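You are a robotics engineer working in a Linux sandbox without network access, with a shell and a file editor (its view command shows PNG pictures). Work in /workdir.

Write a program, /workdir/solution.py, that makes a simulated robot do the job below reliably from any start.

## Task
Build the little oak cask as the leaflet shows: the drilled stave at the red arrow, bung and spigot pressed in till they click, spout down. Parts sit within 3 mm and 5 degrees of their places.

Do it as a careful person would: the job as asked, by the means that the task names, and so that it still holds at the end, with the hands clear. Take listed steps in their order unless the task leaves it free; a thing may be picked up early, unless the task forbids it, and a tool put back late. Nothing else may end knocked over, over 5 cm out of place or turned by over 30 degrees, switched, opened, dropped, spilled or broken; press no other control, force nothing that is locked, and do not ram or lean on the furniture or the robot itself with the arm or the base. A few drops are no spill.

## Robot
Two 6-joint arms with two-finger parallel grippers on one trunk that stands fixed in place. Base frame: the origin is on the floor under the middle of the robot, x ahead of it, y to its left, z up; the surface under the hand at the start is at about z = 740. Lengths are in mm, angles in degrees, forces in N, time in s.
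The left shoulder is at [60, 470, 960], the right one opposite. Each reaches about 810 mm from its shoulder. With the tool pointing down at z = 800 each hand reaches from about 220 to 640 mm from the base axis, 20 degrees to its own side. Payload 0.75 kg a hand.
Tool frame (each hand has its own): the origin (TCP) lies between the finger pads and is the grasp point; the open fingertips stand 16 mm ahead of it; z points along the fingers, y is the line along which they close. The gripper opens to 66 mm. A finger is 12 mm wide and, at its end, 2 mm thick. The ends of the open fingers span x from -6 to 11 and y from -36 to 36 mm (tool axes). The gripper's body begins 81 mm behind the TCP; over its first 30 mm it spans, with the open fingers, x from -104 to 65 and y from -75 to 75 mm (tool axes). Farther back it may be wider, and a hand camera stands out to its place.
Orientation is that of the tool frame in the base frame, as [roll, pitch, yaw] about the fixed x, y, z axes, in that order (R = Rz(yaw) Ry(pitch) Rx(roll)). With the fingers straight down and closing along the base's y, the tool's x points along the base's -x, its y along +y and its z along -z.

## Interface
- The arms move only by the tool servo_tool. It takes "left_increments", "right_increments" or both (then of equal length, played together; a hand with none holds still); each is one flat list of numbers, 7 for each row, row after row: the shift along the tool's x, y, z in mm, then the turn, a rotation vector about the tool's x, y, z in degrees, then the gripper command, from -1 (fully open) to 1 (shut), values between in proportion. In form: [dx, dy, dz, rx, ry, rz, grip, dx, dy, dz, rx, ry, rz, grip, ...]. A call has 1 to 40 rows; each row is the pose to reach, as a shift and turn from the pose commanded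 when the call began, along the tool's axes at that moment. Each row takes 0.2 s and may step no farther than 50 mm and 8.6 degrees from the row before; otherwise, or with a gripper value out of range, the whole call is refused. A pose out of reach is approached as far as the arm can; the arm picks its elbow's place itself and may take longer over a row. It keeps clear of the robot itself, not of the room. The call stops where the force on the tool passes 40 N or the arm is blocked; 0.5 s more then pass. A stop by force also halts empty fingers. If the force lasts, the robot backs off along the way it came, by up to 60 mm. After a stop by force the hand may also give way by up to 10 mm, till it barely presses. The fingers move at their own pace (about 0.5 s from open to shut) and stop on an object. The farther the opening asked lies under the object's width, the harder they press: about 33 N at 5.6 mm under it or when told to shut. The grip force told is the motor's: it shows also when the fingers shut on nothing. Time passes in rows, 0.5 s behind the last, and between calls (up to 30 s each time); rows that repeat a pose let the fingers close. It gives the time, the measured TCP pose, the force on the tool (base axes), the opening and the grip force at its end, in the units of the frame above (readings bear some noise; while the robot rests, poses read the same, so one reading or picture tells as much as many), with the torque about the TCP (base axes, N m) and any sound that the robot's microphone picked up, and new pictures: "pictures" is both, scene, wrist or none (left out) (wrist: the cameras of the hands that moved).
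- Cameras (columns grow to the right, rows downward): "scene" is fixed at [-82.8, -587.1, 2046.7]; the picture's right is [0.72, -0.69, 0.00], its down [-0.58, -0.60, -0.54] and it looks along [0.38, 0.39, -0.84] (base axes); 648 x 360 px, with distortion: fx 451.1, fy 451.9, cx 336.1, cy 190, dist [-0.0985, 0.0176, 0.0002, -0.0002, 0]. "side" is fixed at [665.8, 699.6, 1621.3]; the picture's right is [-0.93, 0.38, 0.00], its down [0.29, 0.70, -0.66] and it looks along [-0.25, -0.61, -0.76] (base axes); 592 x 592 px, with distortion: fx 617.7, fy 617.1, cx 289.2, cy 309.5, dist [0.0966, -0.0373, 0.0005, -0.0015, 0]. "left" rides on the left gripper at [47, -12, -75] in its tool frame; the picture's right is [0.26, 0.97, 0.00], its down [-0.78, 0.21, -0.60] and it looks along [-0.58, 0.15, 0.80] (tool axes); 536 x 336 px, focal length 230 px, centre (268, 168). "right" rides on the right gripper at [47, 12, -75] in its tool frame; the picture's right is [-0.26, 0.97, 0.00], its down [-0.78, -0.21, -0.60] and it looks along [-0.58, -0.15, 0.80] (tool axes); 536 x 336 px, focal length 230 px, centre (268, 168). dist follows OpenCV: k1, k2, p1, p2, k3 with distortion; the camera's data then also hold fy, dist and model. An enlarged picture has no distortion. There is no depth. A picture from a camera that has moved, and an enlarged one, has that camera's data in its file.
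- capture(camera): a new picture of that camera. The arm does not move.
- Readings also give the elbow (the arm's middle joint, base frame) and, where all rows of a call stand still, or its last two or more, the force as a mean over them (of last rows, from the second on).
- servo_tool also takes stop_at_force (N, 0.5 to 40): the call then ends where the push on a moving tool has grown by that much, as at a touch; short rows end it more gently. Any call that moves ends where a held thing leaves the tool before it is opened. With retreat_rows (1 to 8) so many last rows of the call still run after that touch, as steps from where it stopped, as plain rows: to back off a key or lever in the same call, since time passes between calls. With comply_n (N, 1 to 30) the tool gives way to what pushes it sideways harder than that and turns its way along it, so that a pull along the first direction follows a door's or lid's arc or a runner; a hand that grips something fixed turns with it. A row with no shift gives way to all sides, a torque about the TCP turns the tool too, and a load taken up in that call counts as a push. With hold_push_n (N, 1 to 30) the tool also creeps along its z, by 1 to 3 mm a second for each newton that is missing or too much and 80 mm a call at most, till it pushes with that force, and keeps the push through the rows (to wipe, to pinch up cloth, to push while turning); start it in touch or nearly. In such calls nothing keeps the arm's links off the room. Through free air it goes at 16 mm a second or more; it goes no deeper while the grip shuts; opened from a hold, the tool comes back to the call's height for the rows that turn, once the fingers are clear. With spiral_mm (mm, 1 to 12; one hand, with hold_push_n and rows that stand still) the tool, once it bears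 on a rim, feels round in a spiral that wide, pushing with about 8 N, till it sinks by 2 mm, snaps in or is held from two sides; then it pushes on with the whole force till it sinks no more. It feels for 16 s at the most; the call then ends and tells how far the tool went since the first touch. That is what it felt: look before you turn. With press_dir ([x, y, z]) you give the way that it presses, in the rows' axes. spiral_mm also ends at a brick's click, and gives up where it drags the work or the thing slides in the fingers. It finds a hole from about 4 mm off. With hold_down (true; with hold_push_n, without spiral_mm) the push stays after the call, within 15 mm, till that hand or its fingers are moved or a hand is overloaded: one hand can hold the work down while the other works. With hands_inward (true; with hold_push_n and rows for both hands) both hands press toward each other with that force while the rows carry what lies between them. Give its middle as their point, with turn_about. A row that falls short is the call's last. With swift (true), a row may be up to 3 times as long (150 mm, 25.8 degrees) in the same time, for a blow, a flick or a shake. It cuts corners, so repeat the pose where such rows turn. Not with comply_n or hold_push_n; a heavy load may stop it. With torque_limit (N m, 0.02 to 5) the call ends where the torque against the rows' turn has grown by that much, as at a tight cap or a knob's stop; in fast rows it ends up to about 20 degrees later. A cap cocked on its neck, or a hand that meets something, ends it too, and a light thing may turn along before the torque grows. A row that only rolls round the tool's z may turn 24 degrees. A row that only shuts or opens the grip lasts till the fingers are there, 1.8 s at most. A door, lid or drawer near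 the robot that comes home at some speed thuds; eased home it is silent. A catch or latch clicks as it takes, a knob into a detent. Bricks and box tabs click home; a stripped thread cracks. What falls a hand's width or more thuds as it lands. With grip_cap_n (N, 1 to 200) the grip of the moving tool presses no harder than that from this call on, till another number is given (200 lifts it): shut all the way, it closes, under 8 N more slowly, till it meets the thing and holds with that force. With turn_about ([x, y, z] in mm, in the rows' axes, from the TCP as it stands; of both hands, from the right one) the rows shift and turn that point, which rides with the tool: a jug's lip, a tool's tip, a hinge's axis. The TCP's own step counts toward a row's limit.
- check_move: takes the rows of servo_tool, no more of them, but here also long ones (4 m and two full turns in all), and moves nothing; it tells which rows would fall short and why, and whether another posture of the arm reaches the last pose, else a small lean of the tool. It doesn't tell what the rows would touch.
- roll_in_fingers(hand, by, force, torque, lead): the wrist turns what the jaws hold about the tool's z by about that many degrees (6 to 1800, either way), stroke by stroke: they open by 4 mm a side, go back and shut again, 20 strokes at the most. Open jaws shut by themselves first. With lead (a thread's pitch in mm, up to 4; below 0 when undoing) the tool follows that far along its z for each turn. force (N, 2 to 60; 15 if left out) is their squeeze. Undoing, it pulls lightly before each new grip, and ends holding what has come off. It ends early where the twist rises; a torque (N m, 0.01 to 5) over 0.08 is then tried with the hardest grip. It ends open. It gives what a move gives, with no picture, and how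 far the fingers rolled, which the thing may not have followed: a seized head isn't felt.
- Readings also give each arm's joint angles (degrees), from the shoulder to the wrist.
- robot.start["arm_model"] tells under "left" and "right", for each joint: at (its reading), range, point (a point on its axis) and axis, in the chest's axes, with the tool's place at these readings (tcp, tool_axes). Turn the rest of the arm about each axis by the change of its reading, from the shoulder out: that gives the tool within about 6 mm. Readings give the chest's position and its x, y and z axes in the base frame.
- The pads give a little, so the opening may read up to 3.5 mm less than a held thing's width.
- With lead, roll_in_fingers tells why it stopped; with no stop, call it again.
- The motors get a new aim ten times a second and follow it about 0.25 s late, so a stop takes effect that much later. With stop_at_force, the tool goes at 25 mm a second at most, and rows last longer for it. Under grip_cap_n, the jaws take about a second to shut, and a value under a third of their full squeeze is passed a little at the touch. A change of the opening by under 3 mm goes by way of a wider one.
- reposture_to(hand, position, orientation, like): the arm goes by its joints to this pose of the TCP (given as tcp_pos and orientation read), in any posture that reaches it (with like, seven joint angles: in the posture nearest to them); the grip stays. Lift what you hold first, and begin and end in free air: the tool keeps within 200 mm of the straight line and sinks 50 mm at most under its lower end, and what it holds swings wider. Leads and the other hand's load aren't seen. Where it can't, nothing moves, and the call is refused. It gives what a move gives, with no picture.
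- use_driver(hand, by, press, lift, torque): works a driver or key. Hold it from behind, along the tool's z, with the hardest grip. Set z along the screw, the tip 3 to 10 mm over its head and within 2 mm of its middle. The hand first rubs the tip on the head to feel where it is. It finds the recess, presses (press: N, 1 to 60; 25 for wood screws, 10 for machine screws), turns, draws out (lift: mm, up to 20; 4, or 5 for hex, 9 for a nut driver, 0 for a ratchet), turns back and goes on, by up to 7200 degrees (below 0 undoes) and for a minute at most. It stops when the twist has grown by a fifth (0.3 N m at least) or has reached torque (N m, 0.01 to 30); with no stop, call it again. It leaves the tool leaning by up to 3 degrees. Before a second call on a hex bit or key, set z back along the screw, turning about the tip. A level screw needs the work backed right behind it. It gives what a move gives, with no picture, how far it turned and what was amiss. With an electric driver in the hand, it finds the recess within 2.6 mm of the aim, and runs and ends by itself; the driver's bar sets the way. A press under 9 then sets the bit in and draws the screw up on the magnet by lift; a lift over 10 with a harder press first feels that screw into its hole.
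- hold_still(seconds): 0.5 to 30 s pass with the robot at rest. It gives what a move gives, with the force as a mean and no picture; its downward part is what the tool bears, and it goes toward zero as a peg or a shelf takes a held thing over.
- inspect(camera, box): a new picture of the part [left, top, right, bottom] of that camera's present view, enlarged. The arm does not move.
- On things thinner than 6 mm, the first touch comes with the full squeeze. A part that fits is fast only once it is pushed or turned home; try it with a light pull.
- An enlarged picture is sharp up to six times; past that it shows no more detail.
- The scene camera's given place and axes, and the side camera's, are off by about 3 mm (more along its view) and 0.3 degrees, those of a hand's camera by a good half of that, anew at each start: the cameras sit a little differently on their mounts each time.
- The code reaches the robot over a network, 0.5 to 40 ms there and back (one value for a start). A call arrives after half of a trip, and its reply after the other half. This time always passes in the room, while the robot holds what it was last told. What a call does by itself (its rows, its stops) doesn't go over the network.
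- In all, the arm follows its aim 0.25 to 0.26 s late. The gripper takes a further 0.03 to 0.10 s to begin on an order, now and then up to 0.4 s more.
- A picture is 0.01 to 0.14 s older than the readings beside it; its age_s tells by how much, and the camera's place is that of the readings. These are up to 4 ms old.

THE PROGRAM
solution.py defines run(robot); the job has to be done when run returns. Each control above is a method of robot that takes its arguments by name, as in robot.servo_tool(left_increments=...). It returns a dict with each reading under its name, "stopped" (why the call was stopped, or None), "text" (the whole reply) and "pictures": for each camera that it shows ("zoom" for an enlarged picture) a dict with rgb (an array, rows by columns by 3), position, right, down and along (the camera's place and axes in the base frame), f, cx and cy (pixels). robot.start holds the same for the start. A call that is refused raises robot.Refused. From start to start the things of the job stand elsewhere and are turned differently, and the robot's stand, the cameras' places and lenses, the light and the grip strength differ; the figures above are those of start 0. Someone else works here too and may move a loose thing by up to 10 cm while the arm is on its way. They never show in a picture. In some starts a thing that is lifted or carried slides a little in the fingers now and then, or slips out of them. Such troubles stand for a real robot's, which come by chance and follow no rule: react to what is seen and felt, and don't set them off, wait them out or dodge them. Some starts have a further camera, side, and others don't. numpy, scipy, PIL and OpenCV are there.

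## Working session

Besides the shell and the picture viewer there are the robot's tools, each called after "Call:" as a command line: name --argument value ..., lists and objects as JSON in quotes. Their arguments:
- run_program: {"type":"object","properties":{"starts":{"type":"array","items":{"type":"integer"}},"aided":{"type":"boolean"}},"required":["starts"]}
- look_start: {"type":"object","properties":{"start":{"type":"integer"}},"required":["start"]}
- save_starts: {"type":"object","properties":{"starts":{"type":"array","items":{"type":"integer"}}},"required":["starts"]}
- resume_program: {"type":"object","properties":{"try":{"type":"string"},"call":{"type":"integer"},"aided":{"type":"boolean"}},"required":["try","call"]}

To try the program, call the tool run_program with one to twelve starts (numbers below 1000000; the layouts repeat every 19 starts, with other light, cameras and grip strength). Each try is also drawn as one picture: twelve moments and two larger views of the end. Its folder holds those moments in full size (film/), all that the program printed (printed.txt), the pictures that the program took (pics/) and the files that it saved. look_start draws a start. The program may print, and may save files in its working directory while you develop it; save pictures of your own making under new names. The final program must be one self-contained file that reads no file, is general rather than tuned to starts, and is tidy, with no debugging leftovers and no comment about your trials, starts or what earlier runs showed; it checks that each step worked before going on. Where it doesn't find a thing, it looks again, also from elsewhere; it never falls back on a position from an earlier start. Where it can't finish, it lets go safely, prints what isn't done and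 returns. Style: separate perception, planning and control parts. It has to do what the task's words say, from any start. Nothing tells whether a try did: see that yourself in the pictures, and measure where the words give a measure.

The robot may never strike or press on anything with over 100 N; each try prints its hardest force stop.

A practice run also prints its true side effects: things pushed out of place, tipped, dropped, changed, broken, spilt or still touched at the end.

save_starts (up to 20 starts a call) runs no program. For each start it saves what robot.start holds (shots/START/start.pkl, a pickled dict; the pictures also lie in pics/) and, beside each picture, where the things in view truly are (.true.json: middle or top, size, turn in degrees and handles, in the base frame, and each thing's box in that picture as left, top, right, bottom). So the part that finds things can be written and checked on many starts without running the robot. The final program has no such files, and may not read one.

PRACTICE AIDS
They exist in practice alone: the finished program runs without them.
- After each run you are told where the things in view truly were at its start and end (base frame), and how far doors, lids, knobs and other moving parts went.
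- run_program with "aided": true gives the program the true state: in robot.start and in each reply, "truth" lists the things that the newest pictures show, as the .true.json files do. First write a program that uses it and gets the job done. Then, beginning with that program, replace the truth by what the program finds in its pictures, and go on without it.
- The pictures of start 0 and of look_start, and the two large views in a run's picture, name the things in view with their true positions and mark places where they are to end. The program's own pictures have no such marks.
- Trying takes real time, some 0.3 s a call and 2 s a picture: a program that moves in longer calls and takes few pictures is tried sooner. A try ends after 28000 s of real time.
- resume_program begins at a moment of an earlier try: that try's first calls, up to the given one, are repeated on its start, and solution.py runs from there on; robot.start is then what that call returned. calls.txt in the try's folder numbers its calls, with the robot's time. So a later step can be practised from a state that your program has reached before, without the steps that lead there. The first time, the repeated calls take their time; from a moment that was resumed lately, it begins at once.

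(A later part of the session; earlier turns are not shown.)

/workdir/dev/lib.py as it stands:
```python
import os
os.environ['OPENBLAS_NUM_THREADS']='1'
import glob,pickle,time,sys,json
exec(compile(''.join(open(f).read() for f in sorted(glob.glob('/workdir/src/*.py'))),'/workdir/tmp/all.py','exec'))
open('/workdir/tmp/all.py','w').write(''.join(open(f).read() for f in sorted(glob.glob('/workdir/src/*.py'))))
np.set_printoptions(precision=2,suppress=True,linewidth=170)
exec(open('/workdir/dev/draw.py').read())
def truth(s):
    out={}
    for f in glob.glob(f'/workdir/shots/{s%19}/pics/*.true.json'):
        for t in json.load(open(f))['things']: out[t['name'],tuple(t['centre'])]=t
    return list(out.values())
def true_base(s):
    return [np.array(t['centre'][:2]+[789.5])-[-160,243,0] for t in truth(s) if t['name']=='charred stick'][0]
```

```bash
cd /workdir && cat src/g2_grips.py
```

```text
# ======================================================================================
# Planning: how each part can be gripped, and the chain of grips from where it lies to its seat.
# ======================================================================================

TIP = 16.0
STAND_OFF = 60.0
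JOINT_MARGIN = 3.0
HAND_OVER_COST = 2.0
HOOP_BITE = 9.5


@dataclass
class Grip:
    """The tool's pose in a part's frame, the width between the pads, and how unwelcome it is."""
    pose: np.ndarray
    width: float
    cost: float = 0.0
    hand: str = None
    family: int = -1
    opening: float = FULL_OPENING
    way_out: np.ndarray = None


def grips_about(contact, closing, width, depths=(10,), cost=0.0):
    """Grips from all sides that close along one line; depth is how far the fingertips pass it."""
    square = frame(contact, Z if abs(closing @ Z) < 0.9 else X, closing)
    return [Grip(square @ turn(side * Y) @ turn(flip * Z) @ pose([-PAD[0], 0, depth - TIP]), width,
                 cost + 0.12 * (max(depths) - depth))
            for side in range(0, 360, 15) for flip in (0, 180) for depth in depths]


def stave_radius(height):
    radii, _, tops = np.array(STAVE_STEPS).T
    return radii[np.searchsorted(tops, height)]


def stave_grips():
    """Grips across a stave's thickness and across its width; near its top, also with a pad flat on a bevel."""
    grips = []
    for height in (30, 58, 86, 110, 135, 142):
        radius = stave_radius(height)
        outside, corner = radius - SLOT_RADIUS, radius * heading(17.4) - SLOT_RADIUS * X
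        grips += grips_about([(outside + STAVE_INSIDE) / 2, 0, height], X, outside - STAVE_INSIDE,
                             cost=0.3 * (height > 140))
        grips += grips_about([corner[0], 0, height], Y, 2 * corner[1], (7,), 0.2 + 0.4 * (height > 140))
        for side in (1, -1) * (height > 130):
            grips += grips_about([-3.6, 1.1 * side, height], heading(90 - 17.4 * side), 31.3, (9,), 1 + 0.4 * (height > 140))
    return grips


def slanted_stave_grips(edgewise, count=50000):
    """The poses, widths, spans and costs of grips that are shallow or askew, across the width or the thickness.

    Across the width, the pads have to reach over the stave's outer corners, or they squeeze it out.
    """
    random = np.random.default_rng(3)
    height, inset, side = random.uniform([4, -1, 0], [146, 1, 360], (count, 3)).T
    limits = np.array([[42], [30], [4]] if edgewise else [[25], [55], [6]])
    skew, roll, aside = limits * random.uniform(-1, 1, (3, count)) * random.random((3, count)) ** 0.7
    corner, edge = (stave_radius(height)[:, None] * heading(17.4) - SLOT_RADIUS * X).T[:2]
    if edgewise:
        axis, middle, half = 0, np.c_[corner - 2 + 6 * inset, aside], edge
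        spans = 2 * half / np.cos(np.radians(skew)) + 0.3 * np.abs(skew)
        costs = (skew / 16) ** 2 + (roll / 20) ** 2
    else:
        half = (corner + 2.5 - STAVE_INSIDE) / 2
        axis, middle = 1, np.c_[STAVE_INSIDE + half + aside, 15 * inset]
        spans = 2 * half + 0.3 * (np.abs(skew) + np.abs(roll))
        costs = (skew / 16) ** 2 + (roll / 28) ** 2
    poses = pose(np.c_[middle, height], spin(2, 90 * axis) @ spin(0, skew) @ spin(2, roll) @ spin(1, side)
                 @ spin(2, 180 * random.integers(2, size=count))) @ pose([-4, 0, 5 - TIP])
    pads = np.array([apply(poses @ pose(np.outer(way * half, Y)), box(-1, 8.8, 0, 0, -5, 15.5))[..., axis]
                     for way in (1, -1)])
    if edgewise:
        lacking = 4 - np.minimum(pads.max(2) - corner, corner - pads.min(2)).min(0)
    else:
        lacking = 8 - (np.minimum(pads.max(2), 14.2) - np.maximum(pads.min(2), -14.2)).min(0) / 2
    costs += (0.4 + 0.3 * np.maximum(lacking, 0) + 0.4 * np.maximum(lacking - 3, 0) + np.abs(aside) / 8
              + 0.05 * np.maximum(np.abs(height - 75) - 58, 0))
    return [column[lacking < (7 if edgewise else 5)] for column in (poses, 2 * half, spans, costs)]


class Kind:
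    """What is common to parts of one sort: their shape, their grips and how they come to rest."""

    def __init__(self, shape, grips, rests=(), spin_step=360):
        self.shape, self._grips = shape, grips
        self.spins = turn(np.outer(np.arange(0, 360, spin_step), Z))
        self.rests = np.array([turn(way * Z) @ turn(rest) for rest in rests
                               for way in range(0, 360, 360 if spin_step < 360 and not np.any(rest % 180) else 20)])

    @cached_property
    def grips(self):
        """Those grips in which only the pads touch the part, numbered by family."""
        tools = np.array([grip.pose for grip in self._grips])
        widths = np.array([grip.width for grip in self._grips])
        part = [Body("", Shape(blocks=[solid.corners for solid in self.shape.solids]), np.eye(4))]
        fits = hand_clearance(tools, widths + 5, part) > 0.5
        return [replace(grip, family=k) for k, grip in enumerate(itertools.compress(self._grips, fits))]

    def all_grips(self):
        return [replace(grip, pose=spin @ grip.pose) for spin in self.spins for grip in self.grips]

    @cached_property
    def first_grips(self):
        """The poses, widths, spans, costs and families of all grips by which the part may be taken up."""
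        table = [np.array(column) for column in zip(*[(grip.pose, grip.width, grip.width, grip.cost, grip.family)
                                                      for grip in self.all_grips()])]
        if self.shape in (STAVE, TAP_STAVE):
            for slanted in map(slanted_stave_grips, (True, False)):
                table = map(np.concatenate, zip(table, (*slanted, np.full(len(slanted[0]), -1))))
        return list(table)


def hoop_kind(shape):
    """A hoop's wall is pinched from above; the fingers may lean along it, and reach a little way under the rim."""
    radius, _, height = shape.corners.max(0)
    grips = [grip for grip in grips_about([radius - 1, 0, height], X, 2.1) if grip.pose[2, 2] < -0.4]
    for grip in grips:
        _, along, up = apply(grip.pose, FINGERS[1].solids[0].skin).T
        along = along[up < up.min() + HOOP_BITE]
        bulge = np.ptp(along) ** 2 / (8 * radius)
        grip.pose = pose([-bulge / 2, -(along.min() + along.max()) / 2, height - HOOP_BITE - up.min()]) @ grip.pose
        grip.width, grip.cost = grip.width + bulge, 0.3 * bulge
    return Kind(shape, grips, [0 * X], 15)


KINDS = {
    "stick": Kind(STICK, [grip for height in (60, 85, 108) for grip in grips_about(height * Z, Y, 17.2, (7,))
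                          if height > 100 or abs(grip.pose[2, 2]) < 0.8], [90 * X], 30),
    "tap stave": Kind(TAP_STAVE, stave_grips()),
    "stave": Kind(STAVE, stave_grips()),
    **{name: hoop_kind(shape) for name, shape in HOOPS.items()},
    "lid": Kind(LID, grips_about(17.5 * Z, Y, 40, (8, 5)), [0 * X, 180 * X], 30),
    "bung": Kind(BUNG, grips_about(8 * Z, Y, 27.8, (8, 5)), [0 * X, 68 * X, 180 * X], 30),
    "spigot": Kind(SPIGOT, grips_about([-21, 0, 2], Y, 15.2, (6, 3)) + grips_about([-15, 0, 7.1], Z, 29.5, (5, 2), 1),
                   [0 * X, 90 * X, -90 * X]),
}


@dataclass(eq=False)
class Seat:
    """Where a part belongs: its pose on the kit, or on the part of another seat, and how it gets there.

    It enters along way, with tip first, for a length of engage; before that it comes from aside.
    It may be let go short of the seat by any of shorts, and may get caught at any of perches.
    A part with play has to be centred by sight. thing is the part that has been let go here.
    """
    name: str
    kit: Thing
    goal: np.ndarray
    way: np.ndarray
    tip: np.ndarray
    engage: float
    shorts: tuple = (0,)
    perches: tuple = (0, 5)
    aside: np.ndarray = field(default_factory=lambda: 0 * X)
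    on: object = None
    has_play: bool = False
    needs_click: bool = False
    has_clicked: bool = False
    thing: Thing = None

    @property
    def host(self):
        return self.on.thing if self.on else self.kit

    @property
    def is_filled(self):
        return self.thing is not None and self.thing.seated

    @property
    def inward(self):
        """The way in, in the base frame."""
        return self.at(0)[:3, :3] @ self.way

    def at(self, height, aside=0.0):
        return self.host.pose @ self.goal @ pose(aside * self.aside - height * self.way)

    def miss(self, at):
        """How far the tip of a part at this pose is from its place: short of it, and off its line; and its slant."""
        relative = inv(self.at(0)) @ at
        offset = apply(relative, self.tip) - self.tip
        is_round = len(KINDS[self.name].spins) > 1
        return (-offset @ self.way, norm(np.cross(offset, self.way)),
                angle(relative[:3, 2], Z) if is_round else norm(rotvec(relative)))

    def is_home(self, at, leeway=0.0):
        limits = (2.2 + leeway, 4, 2.4 + leeway) if self.name in HOOPS else (1.6 + leeway, 2.8, 3.5)
        return np.all(np.array(self.miss(at)) < limits)


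@dataclass
class Placing:
    """A way to seat a held part: how it is spun, where it is let go and how the hand leaves."""
    cost: float
    spin: np.ndarray
    short: float
    opening: float
    way_out: np.ndarray


def strain(joints, slack=0.0):
    """A cost for postures near the joints' ends; infinite for those that can't be."""
    room = room_to_move(joints)
    costs = 0.06 * np.maximum(14 - room, 0) + 0.25 * np.maximum(7 - room, 0)
    return np.where(room > JOINT_MARGIN - 1.5 * slack, costs, np.inf)


def cheapest_first(costs, size, most):
    """The indices of the finite costs, in batches."""
    order = np.argsort(costs)[:min(np.isfinite(costs).sum(), most)]
    return [order[k:k + size] for k in range(0, len(order), size)]


class GripPlanner:
    def __init__(self, planner):
        self.planner, self.world = planner, planner.world
        random = np.random.default_rng(2)
        self.meetings = pose(random.uniform([310, -170, 880], [520, 170, 1080], (2000, 3)),
                             Rotation.random(2000, random).as_matrix())

    def strain_at(self, hand, *tool_poses, slack=0.0):
        """The worst strain over several stacks of tool poses; later stacks are tried where needed."""
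        worst = np.where(room_to_move(backward(hand, tool_poses[0])) > -6 - slack, 0, np.inf)
        for tools in tool_poses:
            live = np.flatnonzero(np.isfinite(worst))
            if len(live):
                worst[live] = np.maximum(worst[live], strain(self.world.posture(hand, tools[live]), slack))
        return worst

    def _open_hand(self, hand, tools, widths, thing, obstacles, margins, slack=0.0):
        """For a hand that comes to or leaves these poses: the cost, its opening and its way out."""
        best = np.full(len(tools), np.inf), np.zeros(len(tools)), np.zeros((len(tools), 3))
        floor, firm = obstacles[:1], obstacles[1:]
        back, when_shut = -tools[:, :3, 2], hand_clearance(tools, widths, firm[:1])
        for margin in margins:
            openings = np.minimum(widths + margin, FULL_OPENING)
            inside = hand_clearance(tools, openings, floor) + 3
            inside = np.minimum(np.where(inside < 2, 0, inside), when_shut)
            for bodies, leeway in ((firm, 0), ([thing], 2)):
                live = np.flatnonzero(inside > 0.8)
                inside[live] = np.minimum(inside[live], hand_clearance(tools[live], openings[live], bodies) + leeway)
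            for ways in (back, unit(back + 2 * Z)):
                cost, room = np.full(len(tools), 0.08 * (margins[0] - margin) + 0.1 * (ways is not back)), inside.copy()
                for distance in (8, 20, 38, STAND_OFF):
                    live = np.flatnonzero((room > 0.8) & (cost + 0.3 * np.maximum(4 - room, 0) < best[0]))
                    moved = pose(distance * ways[live]) @ tools[live]
                    room[live] = np.min([room[live], hand_clearance(moved, openings[live], firm) - distance / 20,
                                         hand_clearance(moved, openings[live], [thing]) + 2], 0)
                cost[live] += self.strain_at(hand, moved, slack=slack)
                cost += np.where(room > 0.8, 0.3 * np.maximum(4 - room, 0), np.inf)
                better = cost < best[0]
                for kept, new in zip(best, (cost, openings, ways)):
                    kept[better] = new[better]
        live = np.flatnonzero(np.isfinite(best[0]))
        if len(live):
            forearms = self.planner.forearms(hand, self.world.posture(hand, tools[live]))
            best[0][live[clearance(LIMB, forearms, obstacles) < 12]] = np.inf
        return best

    def is_pinned(self, thing):
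        """Whether another part lies on this one."""
        others = [other for other in self.world.things if other.name in KINDS and other is not thing]
        room = clearance(thing.shape, pose(np.outer([0, 8, 16, 28, 45], Z)) @ thing.pose, others)
        return room[1:].min() < min(room[0], 0) - 2.5

    def stands_in_a_hole(self, thing):
        return clearance(thing.shape, thing.pose[None], self.planner.room()[1:2])[0] < -4 and thing.pose[2, 2] > 0.98

    def ways_to_take(self, thing, lasts, shunned=(), most=2400):
        """Grips for a part where it lies, above all those that are among the lasts as well."""
        poses, widths, spans, costs, families = KINDS[thing.name].first_grips
        tools, ways = thing.pose @ poses, []
        obstacles = self.planner.room([thing]) + [STAND]
        if self.stands_in_a_hole(thing):
            costs = np.where(families < 0, np.inf, costs)
        for place in shunned:
            costs = costs + 1.5 * (norm(apply(tools, -30 * Z) - apply(place, -30 * Z)) < 20)
        for hand in HANDS:
            own, live = np.full(len(tools), np.inf), np.flatnonzero(tools[:, 2, 2] < 0.3)
            own[live] = costs[live] + self.strain_at(hand, tools[live], pose(30 * Z) @ tools[live])
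            onward = np.where(np.isin(families, [grip.family for grip in lasts if grip.hand == hand]), 0, HAND_OVER_COST)
            found = []
            for batch in cheapest_first(own + onward, 150, most):
                found += [Grip(poses[k], widths[k], own[k] + cost, hand, families[k], opening, way_out)
                          for k, cost, opening, way_out in zip(batch, *self._open_hand(
                              hand, tools[batch], spans[batch], thing, obstacles, (18, 12, 7))) if np.isfinite(cost)]
                if len(found) > 30:
                    break
            ways += found
        return ways

    def placings(self, hand, thing, grips, seat, slack=0.0, most=120):
        """For each grip, the best way in which this hand can seat the part with it, or None.

        slack is how much of the usual margins may be given up.
        """
        spins = KINDS[thing.name].spins
        held = (spins[:, None] @ np.array([grip.pose for grip in grips])).reshape(-1, 4, 4)
        widths, costs = np.tile([(grip.width, grip.cost) for grip in grips], (len(spins), 1)).T
        obstacles = [body.grown(-slack) for body in self.planner.room([thing])] + [STAND]
        coming = [seat.at(seat.engage + 3) @ held, seat.at(seat.engage + 3, 1) @ held,
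                  seat.at(seat.engage + 20, 1) @ held]
        costs = (costs + norm(held[:, :3, 3] - seat.tip) / 250
                 + self.strain_at(hand, *coming, seat.at(seat.shorts[-1]) @ held, slack=slack))
        by_grip = costs.reshape(len(spins), -1)
        by_grip[by_grip > np.sort(by_grip, 0)[:5][-1]] = np.inf
        for tools in coming:
            live = np.flatnonzero(np.isfinite(costs))
            room = hand_clearance(tools[live], widths[live], obstacles)
            costs[live] += np.where(room < 3, np.inf, 0.08 * np.maximum(6 - room, 0))
        best = [None] * len(grips)
        for rank, short in enumerate(seat.shorts):
            live = [k for k in np.argsort(costs) if np.isfinite(costs[k]) and not best[k % len(grips)]][:most]
            found = self._open_hand(hand, seat.at(short) @ held[live], widths[live],
                                    Body("", thing.shape, seat.at(short)), obstacles, (12, 7), slack) if live else ()
            for k, cost, opening, way_out in zip(live, *found):
                cost, j = cost + costs[k] + 0.5 * rank, k % len(grips)
                if cost < (best[j].cost if best[j] else np.inf):
                    best[j] = Placing(cost, spins[k // len(grips)], short, opening, way_out)
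        return best

    def ways_to_seat(self, thing, seat):
        """The grips, one of each family, from which a hand can seat the part."""
        grips = KINDS[thing.name].grips
        return [replace(grip, hand=hand, cost=placing.cost) for hand in HANDS
                for grip, placing in zip(grips, self.placings(hand, thing, grips, seat)) if placing]

    def _meeting_strain(self, shape, grip):
        tools = self.meetings @ pose(-shape.centre) @ grip.pose
        joints = backward(grip.hand, tools) - self.world.state[self.world.arm_slots[grip.hand]][OFFSET]
        return strain(joints) + np.where(room_to_move(joints) > 8, 0, np.inf)

    @staticmethod
    def _room_between(giver, takers):
        """How far each taker's hand stays from the giver's, as the one comes and the other leaves."""
        tools, openings = np.array([grip.pose for grip in takers]), np.array([grip.width + 16 for grip in takers])
        return np.min([hand_clearance(tools @ pose(-b * Z), openings,
                                      hand_bodies("", giver.pose @ pose(-a * Z), giver.width + 14))
                       for a, b in ((0, 0), (0, 30), (30, 0))], 0)

    def meeting(self, thing, giver, taker, strains):
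        """The pose at which the part can pass from one grip to the other, or None."""
        planner, world = self.planner, self.world
        x, y, z = world.on_kit(self.meetings)[:, :3, 3].T
        costs = strains + z / 140 + np.maximum(TABLE_EDGE + 120 - x, 0) / 50 + np.maximum(120 - np.hypot(x, y), 0) / 80
        parts = self.meetings[[k for k in np.argsort(costs)[:30] if np.isfinite(costs[k])]] @ pose(-thing.shape.centre)
        obstacles = planner.room([thing])
        for grip, back in itertools.product((giver, taker), (0, STAND_OFF)):
            if len(parts):
                joints = world.posture(grip.hand, parts @ grip.pose @ pose(-back * Z))
                parts = parts[(room_to_move(joints) > JOINT_MARGIN) & (clearance(thing.shape, parts, obstacles) > 24)
                              & (planner.arm_clearance(grip.hand, joints, obstacles, FULL_OPENING, False) > 20)]
        for part in parts:
            giving = arm_bodies(giver.hand, *world.reach(giver.hand, world.posture(giver.hand, part @ giver.pose)), 40)
            taking = world.posture(taker.hand, part @ taker.pose @ pose(np.outer([0, -STAND_OFF], Z)))
            if (planner.arm_clearance(taker.hand, taking, giving[3:], FULL_OPENING, False).min() > 20
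                    and clearance(LIMB, planner.forearms(taker.hand, taking), giving).min() > 24):
                return part
        return None

    def _passes(self, thing, givers, takers):
        """Yield (cost, giver, taker, strains) for the pairs of grips that may meet."""
        reach = {}

        def strains_of(grip):
            if id(grip) not in reach:
                reach[id(grip)] = self._meeting_strain(thing.shape, grip)
            return reach[id(grip)]

        for giver in givers:
            others = [taker for taker in takers if taker.hand != giver.hand]
            for taker, room in zip(others, self._room_between(giver, others) if others else ()):
                if room > 12:
                    strains = strains_of(giver) + strains_of(taker)
                    count = np.isfinite(strains).sum()
                    if count:
                        yield HAND_OVER_COST + 0.08 * (FAR - room) + 1 / count + strains.min(), giver, taker, strains

    def chain(self, thing, firsts, lasts):
        """The cheapest row of grips from one of the firsts to a family of the lasts.

        Returns (cost, first grip, the grip that takes over from it or None, where they meet) or None.
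        """
        kind, last_cost = KINDS[thing.name], {(grip.hand, grip.family): grip.cost for grip in lasts}
        direct = [(grip.cost + last_cost[grip.hand, grip.family], grip, None, None)
                  for grip in firsts if (grip.hand, grip.family) in last_cost]
        best = min(direct, key=lambda plan: plan[0], default=None)
        if not firsts or not lasts or (best and best[0] < 2.5 + min(g.cost for g in firsts) + min(last_cost.values())):
            return best
        firsts, lasts = varied(firsts, 10), varied(lasts, 10)
        lasts = [replace(grip, pose=spin @ grip.pose) for grip in lasts for spin in kind.spins[::3]]
        plans = [(giver.cost + cost + taker.cost, giver, taker, strains)
                 for cost, giver, taker, strains in self._passes(thing, firsts, lasts)]
        found = self._first_workable(thing, plans)
        if not found and not best:
            middles = [replace(grip, hand=hand) for hand in HANDS for grip in kind.all_grips() if grip.cost < 0.25]
            middles = [middles[k] for k in self.planner.random.permutation(len(middles))[:140]]
            onward = {}
            for cost, last, middle, strains in self._passes(thing, lasts, middles):
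                if np.isfinite(strains).sum() > 3:
                    onward[id(middle)] = min(onward.get(id(middle), np.inf), cost + last.cost)
            plans = [(giver.cost + cost + taker.cost + onward[id(taker)], giver, taker, strains)
                     for cost, giver, taker, strains in self._passes(thing, firsts, [g for g in middles if id(g) in onward])]
            found = self._first_workable(thing, plans)
        return min(filter(None, (best, found)), key=lambda plan: plan[0], default=None)

    def _first_workable(self, thing, plans):
        for cost, giver, taker, strains in sorted(plans, key=lambda plan: plan[0])[:25]:
            part = self.meeting(thing, giver, taker, strains)
            if part is not None:
                return cost, giver, taker, part
        return None


def varied(grips, most):
    """The cheapest grips of each hand, leaving out those much like a cheaper one."""
    chosen = []
    for hand in HANDS:
        own = [grip for grip in grips if grip.hand == hand]
        if own:
            places = apply(np.array([grip.pose for grip in own]), np.array([0 * X, -50 * Z, 30 * X])).reshape(-1, 9)
            chosen += [own[k] for k in distinct(places, -np.array([grip.cost for grip in own]), 24, most)]
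    return chosen


# ======================================================================================
# Planning: pressing on a part, dragging it, and laying it down.
# ======================================================================================

@dataclass
class Touch:
    """Shut fingertips that meet a point of a part and then go on by a shift, all in the part's frame."""
    cost: float
    hand: str
    pose: np.ndarray
    point: np.ndarray
    shift: np.ndarray


def pressing_points(thing, seat):
    """Where a part that hangs short of its seat is pressed."""
    if thing.name in HOOPS or thing.name == "lid":
        radius, height = (thing.shape.corners[:, 0].max() - 0.5, thing.shape.corners[:, 2].max())
        rim = circle(44, 7.3, 36) if thing.name == "lid" else circle(radius, height, 36)
        return apply(thing.pose, rim[np.argsort(-apply(thing.pose, rim)[:, 2])[:7]])
    ends = {"stick": 120 * Z, "bung": 14.1 * Z, "spigot": -39.1 * X}
    return apply(thing.pose, np.array([ends.get(seat.name, [-2.5, 0, STAVE_HEIGHT])]))


class TouchPlanner:
    def __init__(self, grips):
        self.grips, self.planner, self.world, self.random = grips, grips.planner, grips.world, grips.planner.random

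    def touch(self, thing, points, way, shifts=None, worth=0.0, count=4000):
        """The best way to press along way on one of these points, each with its shift and its worth; or None."""
        shifts = np.zeros_like(points) if shifts is None else shifts
        which = self.random.integers(len(points), size=count)
        tools = frame(0 * Z, way + 0.75 * self.random.normal(size=(count, 3)), self.random.normal(size=(count, 3)))
        corners = apply(tools, FINGERTIPS)
        foremost = np.exp(corners @ way - (corners @ way).max(1, keepdims=True))
        tools = pose(points[which] - (corners * foremost[..., None]).sum(1) / foremost.sum(1, keepdims=True)) @ tools
        slant = angle(tools[:, :3, 2], way)
        costs = np.where(slant < 62, slant / 40, np.inf) - np.broadcast_to(worth, len(points))[which]
        stages = [pose(-4 * way) @ tools, pose(shifts[which]) @ tools, pose(-14 * way) @ tools,
                  pose(-14 * way) @ tools @ pose(-STAND_OFF * Z)]
        obstacles, found = self.planner.room([thing]) + [STAND], []
        for hand in HANDS:
            own = costs + self.grips.strain_at(hand, *stages)
            for batch in cheapest_first(own, 100, 800):
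                room = np.min([hand_clearance(stage[batch], 0, obstacles) + 1.5 for stage in stages]
                              + [hand_clearance(stage[batch], 0, [thing]) + 2 for stage in stages[::2]], 0)
                room[clearance(LIMB, self.planner.forearms(hand, self.world.posture(hand, tools[batch])), obstacles) < 12] = 0
                found += [(own[k] + 0.3 * max(4 - free, 0), hand, k) for k, free in zip(batch, room) if free > 1]
                if sum(other == hand for _, other, _ in found) > 10:
                    break
        if not found:
            return None
        cost, hand, k = min(found)
        back = inv(thing.pose)
        return Touch(cost, hand, back @ tools[k], apply(back, points[which[k]]), back[:3, :3] @ shifts[which[k]])

    def drag(self, thing, count=400):
        """A touch that draws a part out of a tight spot or nearer to an arm; or None."""
        shape, obstacles = thing.shape, self.planner.room([thing])[1:]
        skin = apply(thing.pose, np.vstack([solid.skin for solid in shape.bulk[:1]]))
        axis = thing.pose[:3, 2]
        along = (skin - thing.centre) @ axis
        stations = self.random.uniform(-0.8, 0.8, count) * along.max()
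        heights = np.exp((skin[:, 2] - skin[:, 2].max()) / 3) * (np.abs(along - stations[:, None]) < 12) + 1e-30
        points = heights @ skin / heights.sum(1, keepdims=True)
        shifts = heading(self.random.uniform(0, 360, count)) * self.random.uniform(12, 50, (count, 1))
        ends = pose(shifts + 4 * Z) @ thing.pose
        start = clearance(shape, pose(4 * Z) @ thing.pose[None], obstacles)[0]
        halfway, room = (clearance(shape, poses, obstacles) for poses in (pose(4 * Z + shifts / 2) @ thing.pose, ends))
        reach = np.min([norm((apply(ends, shape.centre) - shoulder)[:, :2]) for shoulder in SHOULDER.values()], 0)
        worth = np.minimum(room, 14) / 6 - np.maximum(reach - 560, 0) / 25 - np.abs(stations) / 70
        on_table = apply(self.world.on_kit(ends), shape.centre)[:, 0] > TABLE_EDGE + 40
        usable = on_table & (np.minimum(halfway, room) > min(start, 0) - 3)
        if not usable.any() or abs(axis[2]) > 0.9 and shape in (STAVE, TAP_STAVE, STICK):
            return None
        worth = worth + 0.3 * self.random.normal(size=count)
        return self.touch(thing, points[usable], -Z, shifts[usable], worth[usable], 12000)

    def resting_place(self, thing, count=20000):
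        """A tool pose at which the held part hangs low over a free spot of the mat or the table; or None."""
        hand, world = thing.holder, self.world
        side = 1 if hand == "left" else -1
        spots = self.random.uniform([-150, 130], [40, 500], (count, 2)) * [1, side]
        in_hand = inv(world.tool(hand)) @ thing.pose
        parts = pose(np.c_[spots, floor_heights(spots)], Rotation.random(count, self.random).as_matrix())
        parts = world.kit.pose @ parts @ pose(-thing.shape.centre)
        bodies = [Body("", thing.shape, in_hand), *hand_bodies(hand, np.eye(4), world.opening[hand] + 12)]
        corners = np.vstack([apply(body.pose, body.shape.corners[::len(body.shape.corners) // 48 + 1]) for body in bodies])
        floors = apply(parts, thing.shape.centre)[:, 2]
        lifts = floors - apply(parts @ inv(in_hand), corners)[..., 2].min(1) + 5
        tools = pose(np.outer(lifts, Z)) @ parts @ inv(in_hand)
        costs = lifts / 8 + 10 * (parts[:, 2, 2] < 0) * (thing.name == "lid") + self.grips.strain_at(hand, tools, pose(50 * Z) @ tools)
        obstacles = self.planner.room()
        for batch in cheapest_first(costs, 100, 1500):
            joints = world.posture(hand, tools[batch])
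            free = ((self.planner.arm_clearance(hand, joints, obstacles[1:], FULL_OPENING) > 12)
                    & (self.planner.arm_clearance(hand, joints, obstacles[:1]) > -3))
            if free.any():
                return tools[batch[free][0]]
        return None
```

```bash
cd /workdir && tail -n 15 tmp/mock14.txt | cut -c1-220; echo; tail -n 15 tmp/mock15.txt | cut -c1-220
```

```text
0 stick   grip left c0.0 f35 w17   insert left c0.4 s0.0 o30 tilt75 | True cpu 6 sim 40
1 tap stave

0 stick   grip left c0.0 f12 w17   insert left c0.3 s0.0 o30 tilt45 | True cpu 5 sim 43
1 tap stave   grip left c0.0 f83 w15
```

```bash
cd /workdir && sleep 240; cat tmp/mock14.txt | cut -c1-220; echo; cat tmp/mock15.txt | cut -c1-220
```

```text
0 stick   grip left c0.0 f35 w17   insert left c0.4 s0.0 o30 tilt75 | True cpu 6 sim 40
1 tap stave   grip left c0.5 f290 w9   grip right c0.4 f141 w12   insert right c0.4 s0.0 o25 tilt75 | True cpu 13 sim 55
2 stave   grip left c0.0 f292 w9   grip right c0.0 f164 w12   grip left c4.0 f484 w31   insert left c2.2 s4.0 o44 tilt60 | True cpu 12 sim 114
3 stave   grip left c0.2 f265 w34   grip right c0.0 f0 w15   grip left c0.5 f140 w12   insert left c0.4 s0.0 o25 tilt75 | True cpu 13 sim 85
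4 stave   grip left c0.0 f22 w15   grip right c0.5 f229 w12   insert right c0.5 s0.0 o25 tilt45 | True cpu 16 sim 84
5 stave   grip left c0.6 f-1 w36   grip right c0.0 f298 w9   grip left c0.4 f78 w15   insert left c0.3 s0.0 o27 tilt75 | True cpu 20 sim 85
6 stave   grip left c1.3 f-1 w33   grip right c0.4 f19 w15   insert right c0.3 s0.0 o27 tilt75 | True cpu 24 sim 81
7 staveSetback: no hand can reach the place of the stave.
Setback: no hand can reach the place of the stave.
Setback: no hand can reach the place of the stave.
Setback: no hand can reach the place of the stave.
Setback: no hand can reach the place of the stave.
Setback: no hand can reach the place of the stave.
Setback: no hand can reach the place of the stave.
Setback: no hand can reach the place of the stave.
Setback: no hand can reach the place of the stave.
Setback: no hand can reach the place of the stave.
Setback: no hand can reach the place of the stave.
Setback: no hand can reach the place of the stave.
Setback: no hand can reach the place of the stave.
 | False cpu 10 sim 0
sim 552 calls 194 pics 155 cpu 116

0 stick   grip left c0.0 f12 w17   insert left c0.3 s0.0 o30 tilt45 | True cpu 5 sim 43
1 tap stave   grip left c0.0 f83 w15   insert left c0.3 s0.0 o27 tilt45 | True cpu 10 sim 38
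2 stave   grip left c0.2 f265 w34   grip right c0.0 f24 w15   grip left c1.9 f350 w31   insert left c0.9 s0.0 o44 tilt45 | True cpu 12 sim 79
3 stave   grip left c0.0 f298 w9   grip right c0.0 f6 w15   grip left c0.5 f144 w12   insert left c0.4 s0.0 o25 tilt45 | True cpu 14 sim 91
4 stave   grip left c0.2 f55 w36   grip right c0.7 f301 w9   insert right c0.6 s0.0 o22 tilt90/workdir/tmp/all.py:2001: UserWarning: Gimbal lock detected. Setting third angle to zero since it is not possible to uniquely 
  self._take(self.robot.servo_tool(**{hand + "_increments": increments}))
 | True cpu 11 sim 78
5 stave   grip left c0.7 f-1 w36   grip right c0.0 f224 w12   grip left c0.4 f10 w15   insert left c0.3 s0.0 o27 tilt75 | True cpu 20 sim 94
6 stave   grip left c0.2 f200 w34   grip right c0.6 f296 w9   insert right c0.6 s0.0 o22 tilt45 | True cpu 18 sim 67
7 stave   grip left c0.0 f237 w12   grip right c0.0 f72 w15   grip left c1.3 f417 w9   insert left c0.6 s0.0 o22 tilt45 | True cpu 27 sim 98
8 stave   grip left c1.4 f-1 w36   grip right c0.2 f242 w34   grip left c1.8 f429 w9   insert left c1.0 s0.0 o22 tilt45 | True cpu 21 sim 112
9 stave   grip left c2.2 f-1 w34   grip right c2.7 f417 w9   insert right c1.8 s4.0 o22 tilt45 | True cpu 24 sim 62
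10 stave   grip left c7.8 f-1 w34   grip right c0.0 f22 w15   grip left c2.0 f428 w9   insert left c1.0 s0.0 o22 tilt30 | True cpu 22 sim 98
11 iron hoop   grip right c0.4 f15 w3   insert right c1.6 s121.3 o16 tilt45 | True cpu 10 sim 47
12 steel hoop   grip right c0.4 f15 w3   insert right c2.2 s68.3 o16 tilt45 | True cpu 9 sim 47
13 brass hoop   grip right c0.4 f2 w3   insert right c2.4 s20.0 o16 tilt45 | True cpu 9 sim 47
14 lid   grip right c0.3 f35 w40   insert right c0.4 s0.0 o52 tilt60 | True cpu 7 sim 36
15 bung   grip left c0.8 f35 w28   insert left c0.1 s0.0 o40 tilt60 | True cpu 11 sim 58
16 spigot   grip left c0.1 f34 w15   insert left c0.2 s0.0 o28 tilt60 | True cpu 6 sim 43
```

```bash
cd /workdir && cat dev/mock.py; cat tmp/far.py; cat dev/late.py | head -40
```

```text
# offline dry run of the whole job: ideal arms, belief = truth.  usage: mock.py layout [first seat] [press]
exec(open('/workdir/dev/lib.py').read());exec(open('/workdir/dev/fake.py').read())
import traceback
s=int(sys.argv[1]);first=int(sys.argv[2]) if len(sys.argv)>2 else 0;PRESS=len(sys.argv)>3
st=pickle.load(open(f'/workdir/shots/{s}/start.pkl','rb'))
class Mock:
    class Refused(Exception):pass
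    start=st;t=0;calls=0;pics=0;width=0
    def __init__(m):
        m.q=dict(REST);m.cmd={h:forward(h,REST[h])[0] for h in HANDS};m.w={h:66. for h in HANDS}
    def reply(m):
        r=dict(stopped=None,text='',clock=m.t);m.calls+=1
        for h in HANDS:
            p=forward(h,m.q[h])[0];r.update({h+'_tcp_pos':p[:3,3],h+'_orientation':Rotation.from_matrix(p[:3,:3]).as_euler('xyz',degrees=True),h+'_gripper_width':m.w[h],h+'_force':[0,0,0]})
        return r
    def servo_tool(m,**k):
        (key,inc),=k.items();h=key.split('_')[0];R=np.reshape(inc,(-1,7));assert len(R)<=40 and np.abs(R[:,6]).max()<=1
        P=pose(R[:,:3],rot(R[:,3:6]));mm,dg=gap(np.vstack([np.eye(4)[None],P[:-1]]),P)
        if mm.max()>50 or dg.max()>8.6:raise m.Refused(f'step {mm.max()} {dg.max()}')
        for p in P:
            a=backward(h,m.cmd[h]@p);m.q[h]=np.clip(m.q[h],a-FRICTION_LAG,a+FRICTION_LAG)
        m.cmd[h]=m.cmd[h]@P[-1];m.t+=.2*len(R)+.5;o=(1-R[-1,6])*33
        m.w[h]=o if o>1 else (m.w[h] if J.world.held_by(h) else m.width);return m.reply()
    def reposture_to(m,hand,**k):m.cmd[hand]=forward(hand,m.q[hand])[0];return m.reply()
robot=Mock();J=Job(robot);w=J.world;f=fake_world(s);w.kit.anchor=f.kit.anchor;w.read(robot.reply());J.mover.aim=dict(w.joints)
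for t in f.things[1:]:w.add(t.name,t.shape,t.pose,doubt(1,1))
if not w.named('bung'):w.add('bung',BUNG,w.kit.pose@HOMES['bung'],doubt(1,1))
J.planner.unseen_height=12
def pic(self,c,around=None):robot.pics+=1;return self.outlook(c)
Driver.picture=pic
World.measure=lambda self,name,view,thing,*a,**k:Fit(thing.pose,doubt(.2,.2),50,.7,100,50)
World.doubt_between=lambda *a:.3
def locate(views,body,*a,**k):return Fit(body.pose,doubt(.2,.2),50-body.pose[2,3]*.001,.7,100,50)
Eyes.check_ends=lambda *a:False
done=set()
def fis(self,seat,views):
    h=0
    if PRESS and seat not in done and not seat.is_filled:
        h=seat.perches[1] if seat.name not in HOOPS else seat.engage-(150-73 if seat.name=='iron hoop' else 150-123.3 if seat.name=='steel hoop' else 8)
    return Fit(w.on_kit(seat.at(h)),doubt(.2,.2),50,.7,100)
Eyes._fit_in_seat=fis
_c=Hands._close_on
def c(self,thing,grip):
    robot.width=grip.width-1;print(f'   grip {grip.hand} c{grip.cost:.1f} f{grip.family} w{grip.width:.0f}',end='');return _c(self,thing,grip)
Hands._close_on=c
_p=Hands.push
def p(self,thing,touch,*a):
    robot.width=0;print(f'   push {touch.hand} c{touch.cost:.1f}',end='');done.update(x for x in J.seats if x.thing is thing);return _p(self,thing,touch,*a)
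Hands.push=p
_i=Insertion.run
def i(self):print(f'   insert {self.hand} c{self.placing.cost:.1f} s{self.placing.short:.1f} o{self.placing.opening:.0f} tilt{angle(self.tool_at(0)[:3,2],-Z):.0f}',end='');return _i(self)
Insertion.run=i
_l=Driver.lean
def l(self,hand,tool,point,force):
    r=_l(self,hand,tool,point,0*force);self.clicks+=norm(force)>10;return r
Driver.lean=l
_ff=first_finds
def first_finds(s,n):
    r=_ff(s,n)
    if len(r)<n:print(f' [views {len(r)}/{n}]',end='')
    return r
for k,seat in enumerate(J.seats):
    if k<first:
        t=[t for t in w.named(seat.name) if not t.seated][0];w.put(t,seat.at(0),doubt(.2,.2));seat.thing=t;w.count_as_seated(t);continue
    t0,T0=time.process_time(),robot.t;print(k,seat.name,end='')
    ok=J.persist(J.advance,seat);print(f' | {ok} cpu {time.process_time()-t0:.0f} sim {robot.t-T0:.0f}',flush=True)
    if not ok:break
    if seat is J.stages[0][-1] or seat is J.stages[1][-1]:J.persist(J.review,J.stages[seat is J.stages[1][-1]])
J.persist(J.withdraw);print('sim',round(robot.t),'calls',robot.calls,'pics',robot.pics,'cpu',round(time.process_time()))
import sys;A=sys.argv[1:];sys.argv=sys.argv[:1]
exec(open('/workdir/dev/late.py').read())
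for s in map(int,A):
  for rep in range(5):
    J=late_job(s,2);w=J.world
    if rep==0:w.state[:46]=0
    t=w.add('stave',STAVE,w.kit.pose@pose(RACK_SLOTS[0]),doubt(1,1));seat=J.seats[2];G=KINDS['stave'].grips
    out=[]
    for h in HANDS:
        held=np.array([g.pose for g in G]);room=np.min([room_to_move(w.posture(h,seat.at(x)@held)) for x in (17,34,7)],0)
        P=J.grips.placings(h,t,G,seat);k=np.argsort(-room)[:3]
        out+=[h,sum(p is not None for p in P),min([round(p.cost,1) for p in P if p],default=0),(room>3).sum(),room[k].round(1)]
    print(s,*out,flush=True)
# plans for bung and spigot with the cask standing, for each layout
exec(open('/workdir/dev/lib.py').read())
rng=np.random.default_rng(int(os.environ.get('SEED',0)))
def late_job(s,upto):
    class R:start=pickle.load(open(f'/workdir/shots/{s}/start.pkl','rb'))
    J=Job(R());w=J.world;w.kit.anchor=pose(true_base(s));w.joints=dict(REST)
    for h in HANDS:w.state[w.arm_slots[h]]=ARM_ERROR_SIZE*rng.normal(size=len(ARM_ERROR_SIZE))*.8
    w._refresh();w.add('leaflet',LEAFLET,w.kit.pose@pose([180,0,TABLE_LEVEL]),doubt(1,1));J.planner.unseen_height=12
    for seat in J.seats[:upto]:
        seat.thing=w.add(seat.name,KINDS[seat.name].shape,seat.at(0),doubt(.2,.2));seat.thing.seated=True
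    return J
def report(J,t,seat):
    t0=time.time();lasts=J.last_grips(t,seat);firsts=J.grips.ways_to_take(t,lasts);plan=J.grips.chain(t,firsts,lasts)
    n=lambda G:[sum(g.hand==h for g in G) for h in HANDS]
    return f'{t.name} lasts {n(lasts)} firsts {n(firsts)} '+(f'plan {plan[0]:.1f} {plan[1].hand} z{plan[1].pose[:3,2].round(1)} {"PASS" if plan[2] else ""}' if plan else 'NONE')+f' {time.time()-t0:.0f}s'
if len(sys.argv)>1:
  for s in map(int,sys.argv[1:]):
    J=late_job(s,15);w=J.world;T={t['name']:t for t in truth(s)}
    sp=w.add('spigot',SPIGOT,w.kit.pose@HOMES['spigot'],doubt(1,1));out=f'{s} {true_base(s)[:2]} '
    if 'cork bung' in T:
        m=T['cork bung'];at=pose(m['centre'])@turn((m['yaw']+rng.integers(4)*90)*Z)@turn(m['tilt']*X)@pose(-BUNG.centre)
        if m['tilt']>5:at=pose([0,0,w.kit.pose[2,3]+floor_heights(w.on_kit(at)[None,:2,3])[0]-apply(at,BUNG.corners)[:,2].min()])@at
    else:at=w.kit.pose@HOMES['bung'];m=dict(tilt='?')
    b=w.add('bung',BUNG,at,doubt(1,1));out+=f"{w.on_kit(b.pose)[:3,3].round()} t{m['tilt']} "+report(J,b,J.seats[15])
    w.put(b,J.seats[15].at(0),doubt(1,1));print(out,'|',report(J,sp,J.seats[16]),flush=True)
```

```bash
cd /workdir && cat src/g1_plan.py
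```

```text
# ======================================================================================
# Planning: clearances, routes and viewpoints.
# ======================================================================================

FAR = 25.0
TRAVEL_CLEARANCE, ARM_MARGIN = 14.0, 15.0
JOINT_COST = np.array([1, 1, 1, 0.5, 0.6, 0.35])
REST = {"left": np.array([-15.0, -30, 105, 0, 85, 0]), "right": np.array([15.0, -30, 105, 0, 85, 0])}
SHOWING = {"left": np.array([-42.0, -3, 103, 0, 58, 0]), "right": np.array([42.0, -3, 103, 0, 58, 0])}


def clearance(shape, poses, obstacles, far=FAR):
    """For each pose of a shape, its least distance from the obstacles, up to far."""
    least = np.full(len(poses), far)
    middles = apply(poses, shape.centre)
    for obstacle in obstacles:
        margin = obstacle.margin
        near = np.flatnonzero(norm(middles - obstacle.centre) - margin < shape.radius + obstacle.shape.radius + far)
        if not len(near):
            continue
        relative = inv(obstacle.pose) @ poses[near]
        for piece in shape.bulk:
            centres = apply(relative, piece.centre)
            for solid in obstacle.shape.bulk:
                close = (solid.distance(centres) - margin < piece.radius + least[near]) & (least[near] > -6 - margin)
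                if close.any():
                    found = solid.distance(apply(relative[close], piece.skin)).min(1) - margin
                    least[near[close]] = np.minimum(least[near[close]], found)
    return least


def hand_clearance(tools, opening, obstacles):
    """The room around a hand at each pose; its body has to keep farther off than its fingers."""
    fingers = [clearance(FINGERS[side], tools @ pose(np.multiply.outer(side * opening / 2, Y)), obstacles)
               for side in (1, -1)]
    return np.min([*fingers, clearance(PALM, tools, obstacles, FAR + 6) - 6], 0)


class Planner:
    def __init__(self, world):
        self.world = world
        self.random = np.random.default_rng(1)
        self.unseen_height = STAVE_HEIGHT

    def room(self, without=()):
        """The floor, and then everything else that is in nobody's hand."""
        kit = self.world.kit
        return [Body("floor", FLOOR, kit.pose), Body("fixtures", FIXTURES, kit.pose), Body("walls", WALLS, kit.pose),
                *[thing for thing in self.world.things if thing.holder is None and thing not in (kit, *without)]]

    def other_arm(self, hand):
        """The other arm and what that holds."""
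        return [body.grown(ARM_MARGIN) for body in self.world.arm(OTHER[hand])] + self.world.held_by(OTHER[hand])

    def surroundings(self, hand):
        return self.room() + self.other_arm(hand)

    def forearms(self, hand, joints):
        return arm_bodies(hand, *self.world.reach(hand, joints), 0)[3].pose

    def arm_clearance(self, hand, joints, obstacles, opening=None, laden=True):
        """The room around the arm and what it holds, in each of these postures."""
        world = self.world
        opening = world.opening[hand] if opening is None else opening
        tools = world.reach(hand, joints)[0]
        gaps = [hand_clearance(tools, opening, obstacles + [STAND]),
                clearance(LIMB, self.forearms(hand, joints), obstacles, FAR + 10) - 10]
        gaps += [clearance(thing.shape, tools @ inv(world.tool(hand)) @ thing.pose, obstacles + [STAND])
                 for thing in world.held_by(hand) if laden]
        return np.min(gaps, 0)

    def headroom(self, hand, joints):
        """How far the hand and what it holds stay above the height that unseen things may reach."""
        world = self.world
        bodies = hand_bodies(hand, world.tool(hand), FULL_OPENING) + world.held_by(hand)
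        corners = np.vstack([apply(inv(world.tool(hand)) @ body.pose, body.shape.corners) for body in bodies])
        return apply(world.reach(hand, joints)[0], corners)[..., 2].min(-1) - world.kit.pose[2, 3] - self.unseen_height

    def line(self, hand, tools):
        """Postures that lead the tool straight through these poses, or None if there are none."""
        steps = []
        for a, b in zip([self.world.tool(hand), *tools], tools):
            mm, degrees = gap(a, b)
            count = int(max(mm / 12, degrees / 4)) + 1
            steps += list(nudged(a, np.outer(np.arange(1, count + 1) / count, twist_between(a, b))))
        joints = np.vstack([self.world.joints[hand], self.world.posture(hand, np.array(steps))])
        smooth = np.abs(np.diff(joints, axis=0)).max() < 25
        return joints[1:] if smooth and room_to_move(joints[1:]).min() > -4 else None

    def route(self, hand, goal, opening=None):
        """Postures that lead to the goal clear of everything, or None."""
        start, obstacles = self.world.joints[hand], self.surroundings(hand)
        ends = np.array([start, goal])
        tight = np.minimum(self.arm_clearance(hand, ends, obstacles, opening), TRAVEL_CLEARANCE) - 1.5
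        end_tools, low = self.world.reach(hand, ends)[0], self.headroom(hand, ends) - 6

        def passable(a, b):
            steps = np.linspace(a, b, int(np.abs((b - a) * JOINT_COST).sum() / 2.5) + 3)
            away = norm(self.world.reach(hand, steps)[0][:, None, :3, 3] - end_tools[:, :3, 3])
            away = np.maximum(away - 15, 0)
            return ((self.headroom(hand, steps) >= np.minimum((low + away / 3).min(1), 0)).all()
                    and (self.arm_clearance(hand, steps, obstacles, opening)
                         >= np.minimum((tight + away / 5).min(1), TRAVEL_CLEARANCE)).all())

        if passable(start, goal):
            return ends[1:]
        backed = [pose(up * Z) @ tool @ pose(-back * Z) for tool in end_tools
                  for up, back in ((0, 50), (50, 0), (120, 0), (50, 70), (200, 0), (120, 120))]
        between = start + self.random.random((40, 1)) * (goal - start)
        between += self.random.normal([0, -18, 0, 0, 0, 0], [12, 14, 18, 20, 20, 25], (40, 6))
        stops = np.vstack([self.world.posture(hand, np.array(backed)), between, REST[hand]])
        stops = np.clip(stops, JOINT_LOW, JOINT_HIGH)
        stops = np.vstack([ends, stops[self.arm_clearance(hand, stops, obstacles, opening) >= tight.min()]])
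        costs, known = norm((stops[:, None] - stops) * JOINT_COST) + 5, set()
        costs[0, 1] = costs[1, 0] = np.inf
        for _ in range(150):
            before = dijkstra(costs, indices=1, return_predecessors=True)[1]
            if before[0] < 0:
                break
            way = [0]
            while way[-1] != 1:
                way.append(before[way[-1]])
            for a, b in zip(way, way[1:]):
                if (a, b) not in known and not passable(stops[a], stops[b]):
                    costs[a, b] = costs[b, a] = np.inf
                    break
                known.add((a, b))
            else:
                return stops[way[1:]]
        return None

    def viewpoint(self, hand, points, known, scenery, obstacles, distances, elevations, opening=FULL_OPENING):
        """The posture from which the hand's camera adds most to what is known of the points.

        known holds each point's information matrix. Returns (posture, gain) or None.
        """
        world, count = self.world, 3500
        weight = 1 / np.trace(known, axis1=1, axis2=2)
        targets = points[self.random.choice(len(points), count, p=weight / weight.sum())]
        steep = np.radians(self.random.uniform(*elevations, count))[:, None]
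        looks = heading(self.random.uniform(-180, 180, count)) * np.cos(steep) - Z * np.sin(steep)
        eyes = targets - looks * self.random.uniform(*distances, count)[:, None]
        in_picture = np.c_[self.random.uniform([-0.3, -0.5], [0.5, -0.05], (count, 2)), np.ones(count)]
        cameras = frame(eyes, looks, self.random.normal(size=(count, 3))) @ inv(frame(0 * Z, in_picture, Y))
        joints = world.posture(hand, cameras @ inv(world.mount(hand)))
        usable = np.flatnonzero((room_to_move(joints) > 5) & (np.abs(joints[:, 3]) < 115))
        usable = usable[self.headroom(hand, joints[usable]) > 0][:300]
        joints, cameras = joints[usable], cameras[usable]
        local = apply(inv(cameras), points)
        seen = (np.abs(local[..., :2]) < local[..., 2:] * [1.05, 0.66]).all(-1)
        own = hand_bodies(hand, inv(world.mount(hand)), opening)[1:]
        own += [Body(hand, thing.shape, inv(world.camera(hand)) @ thing.pose) for thing in world.held_by(hand)]
        seen[seen] = ~hidden_by(own, np.zeros(3), local[seen], 2.0)
        eyes, spots = np.broadcast_arrays(cameras[:, None, :3, 3], points)
        seen[seen] = ~hidden_by(scenery, eyes[seen], spots[seen])
        gains = (np.linalg.slogdet(known + bearing_information(eyes, spots) * seen[..., None, None])[1]
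                 - np.linalg.slogdet(known)[1]).mean(1)
        effort = norm((joints - world.joints[hand]) * JOINT_COST)
        order = np.argsort(-gains * (1 - effort / 900))
        for batch in np.array_split(order, 8):
            if len(batch):
                free = batch[self.arm_clearance(hand, joints[batch], obstacles, opening) >= FAR]
                if len(free):
                    return joints[free[0]], gains[free[0]]
        return None


def bearing_information(eyes, points):
    """What a look from each eye tells of each point's place, in units of a look from 300 mm."""
    rays = points - eyes
    across = np.eye(3) - unit(rays)[..., None] * unit(rays)[..., None, :]
    return across * (300 / np.maximum(norm(rays), 150))[..., None, None] ** 2
```

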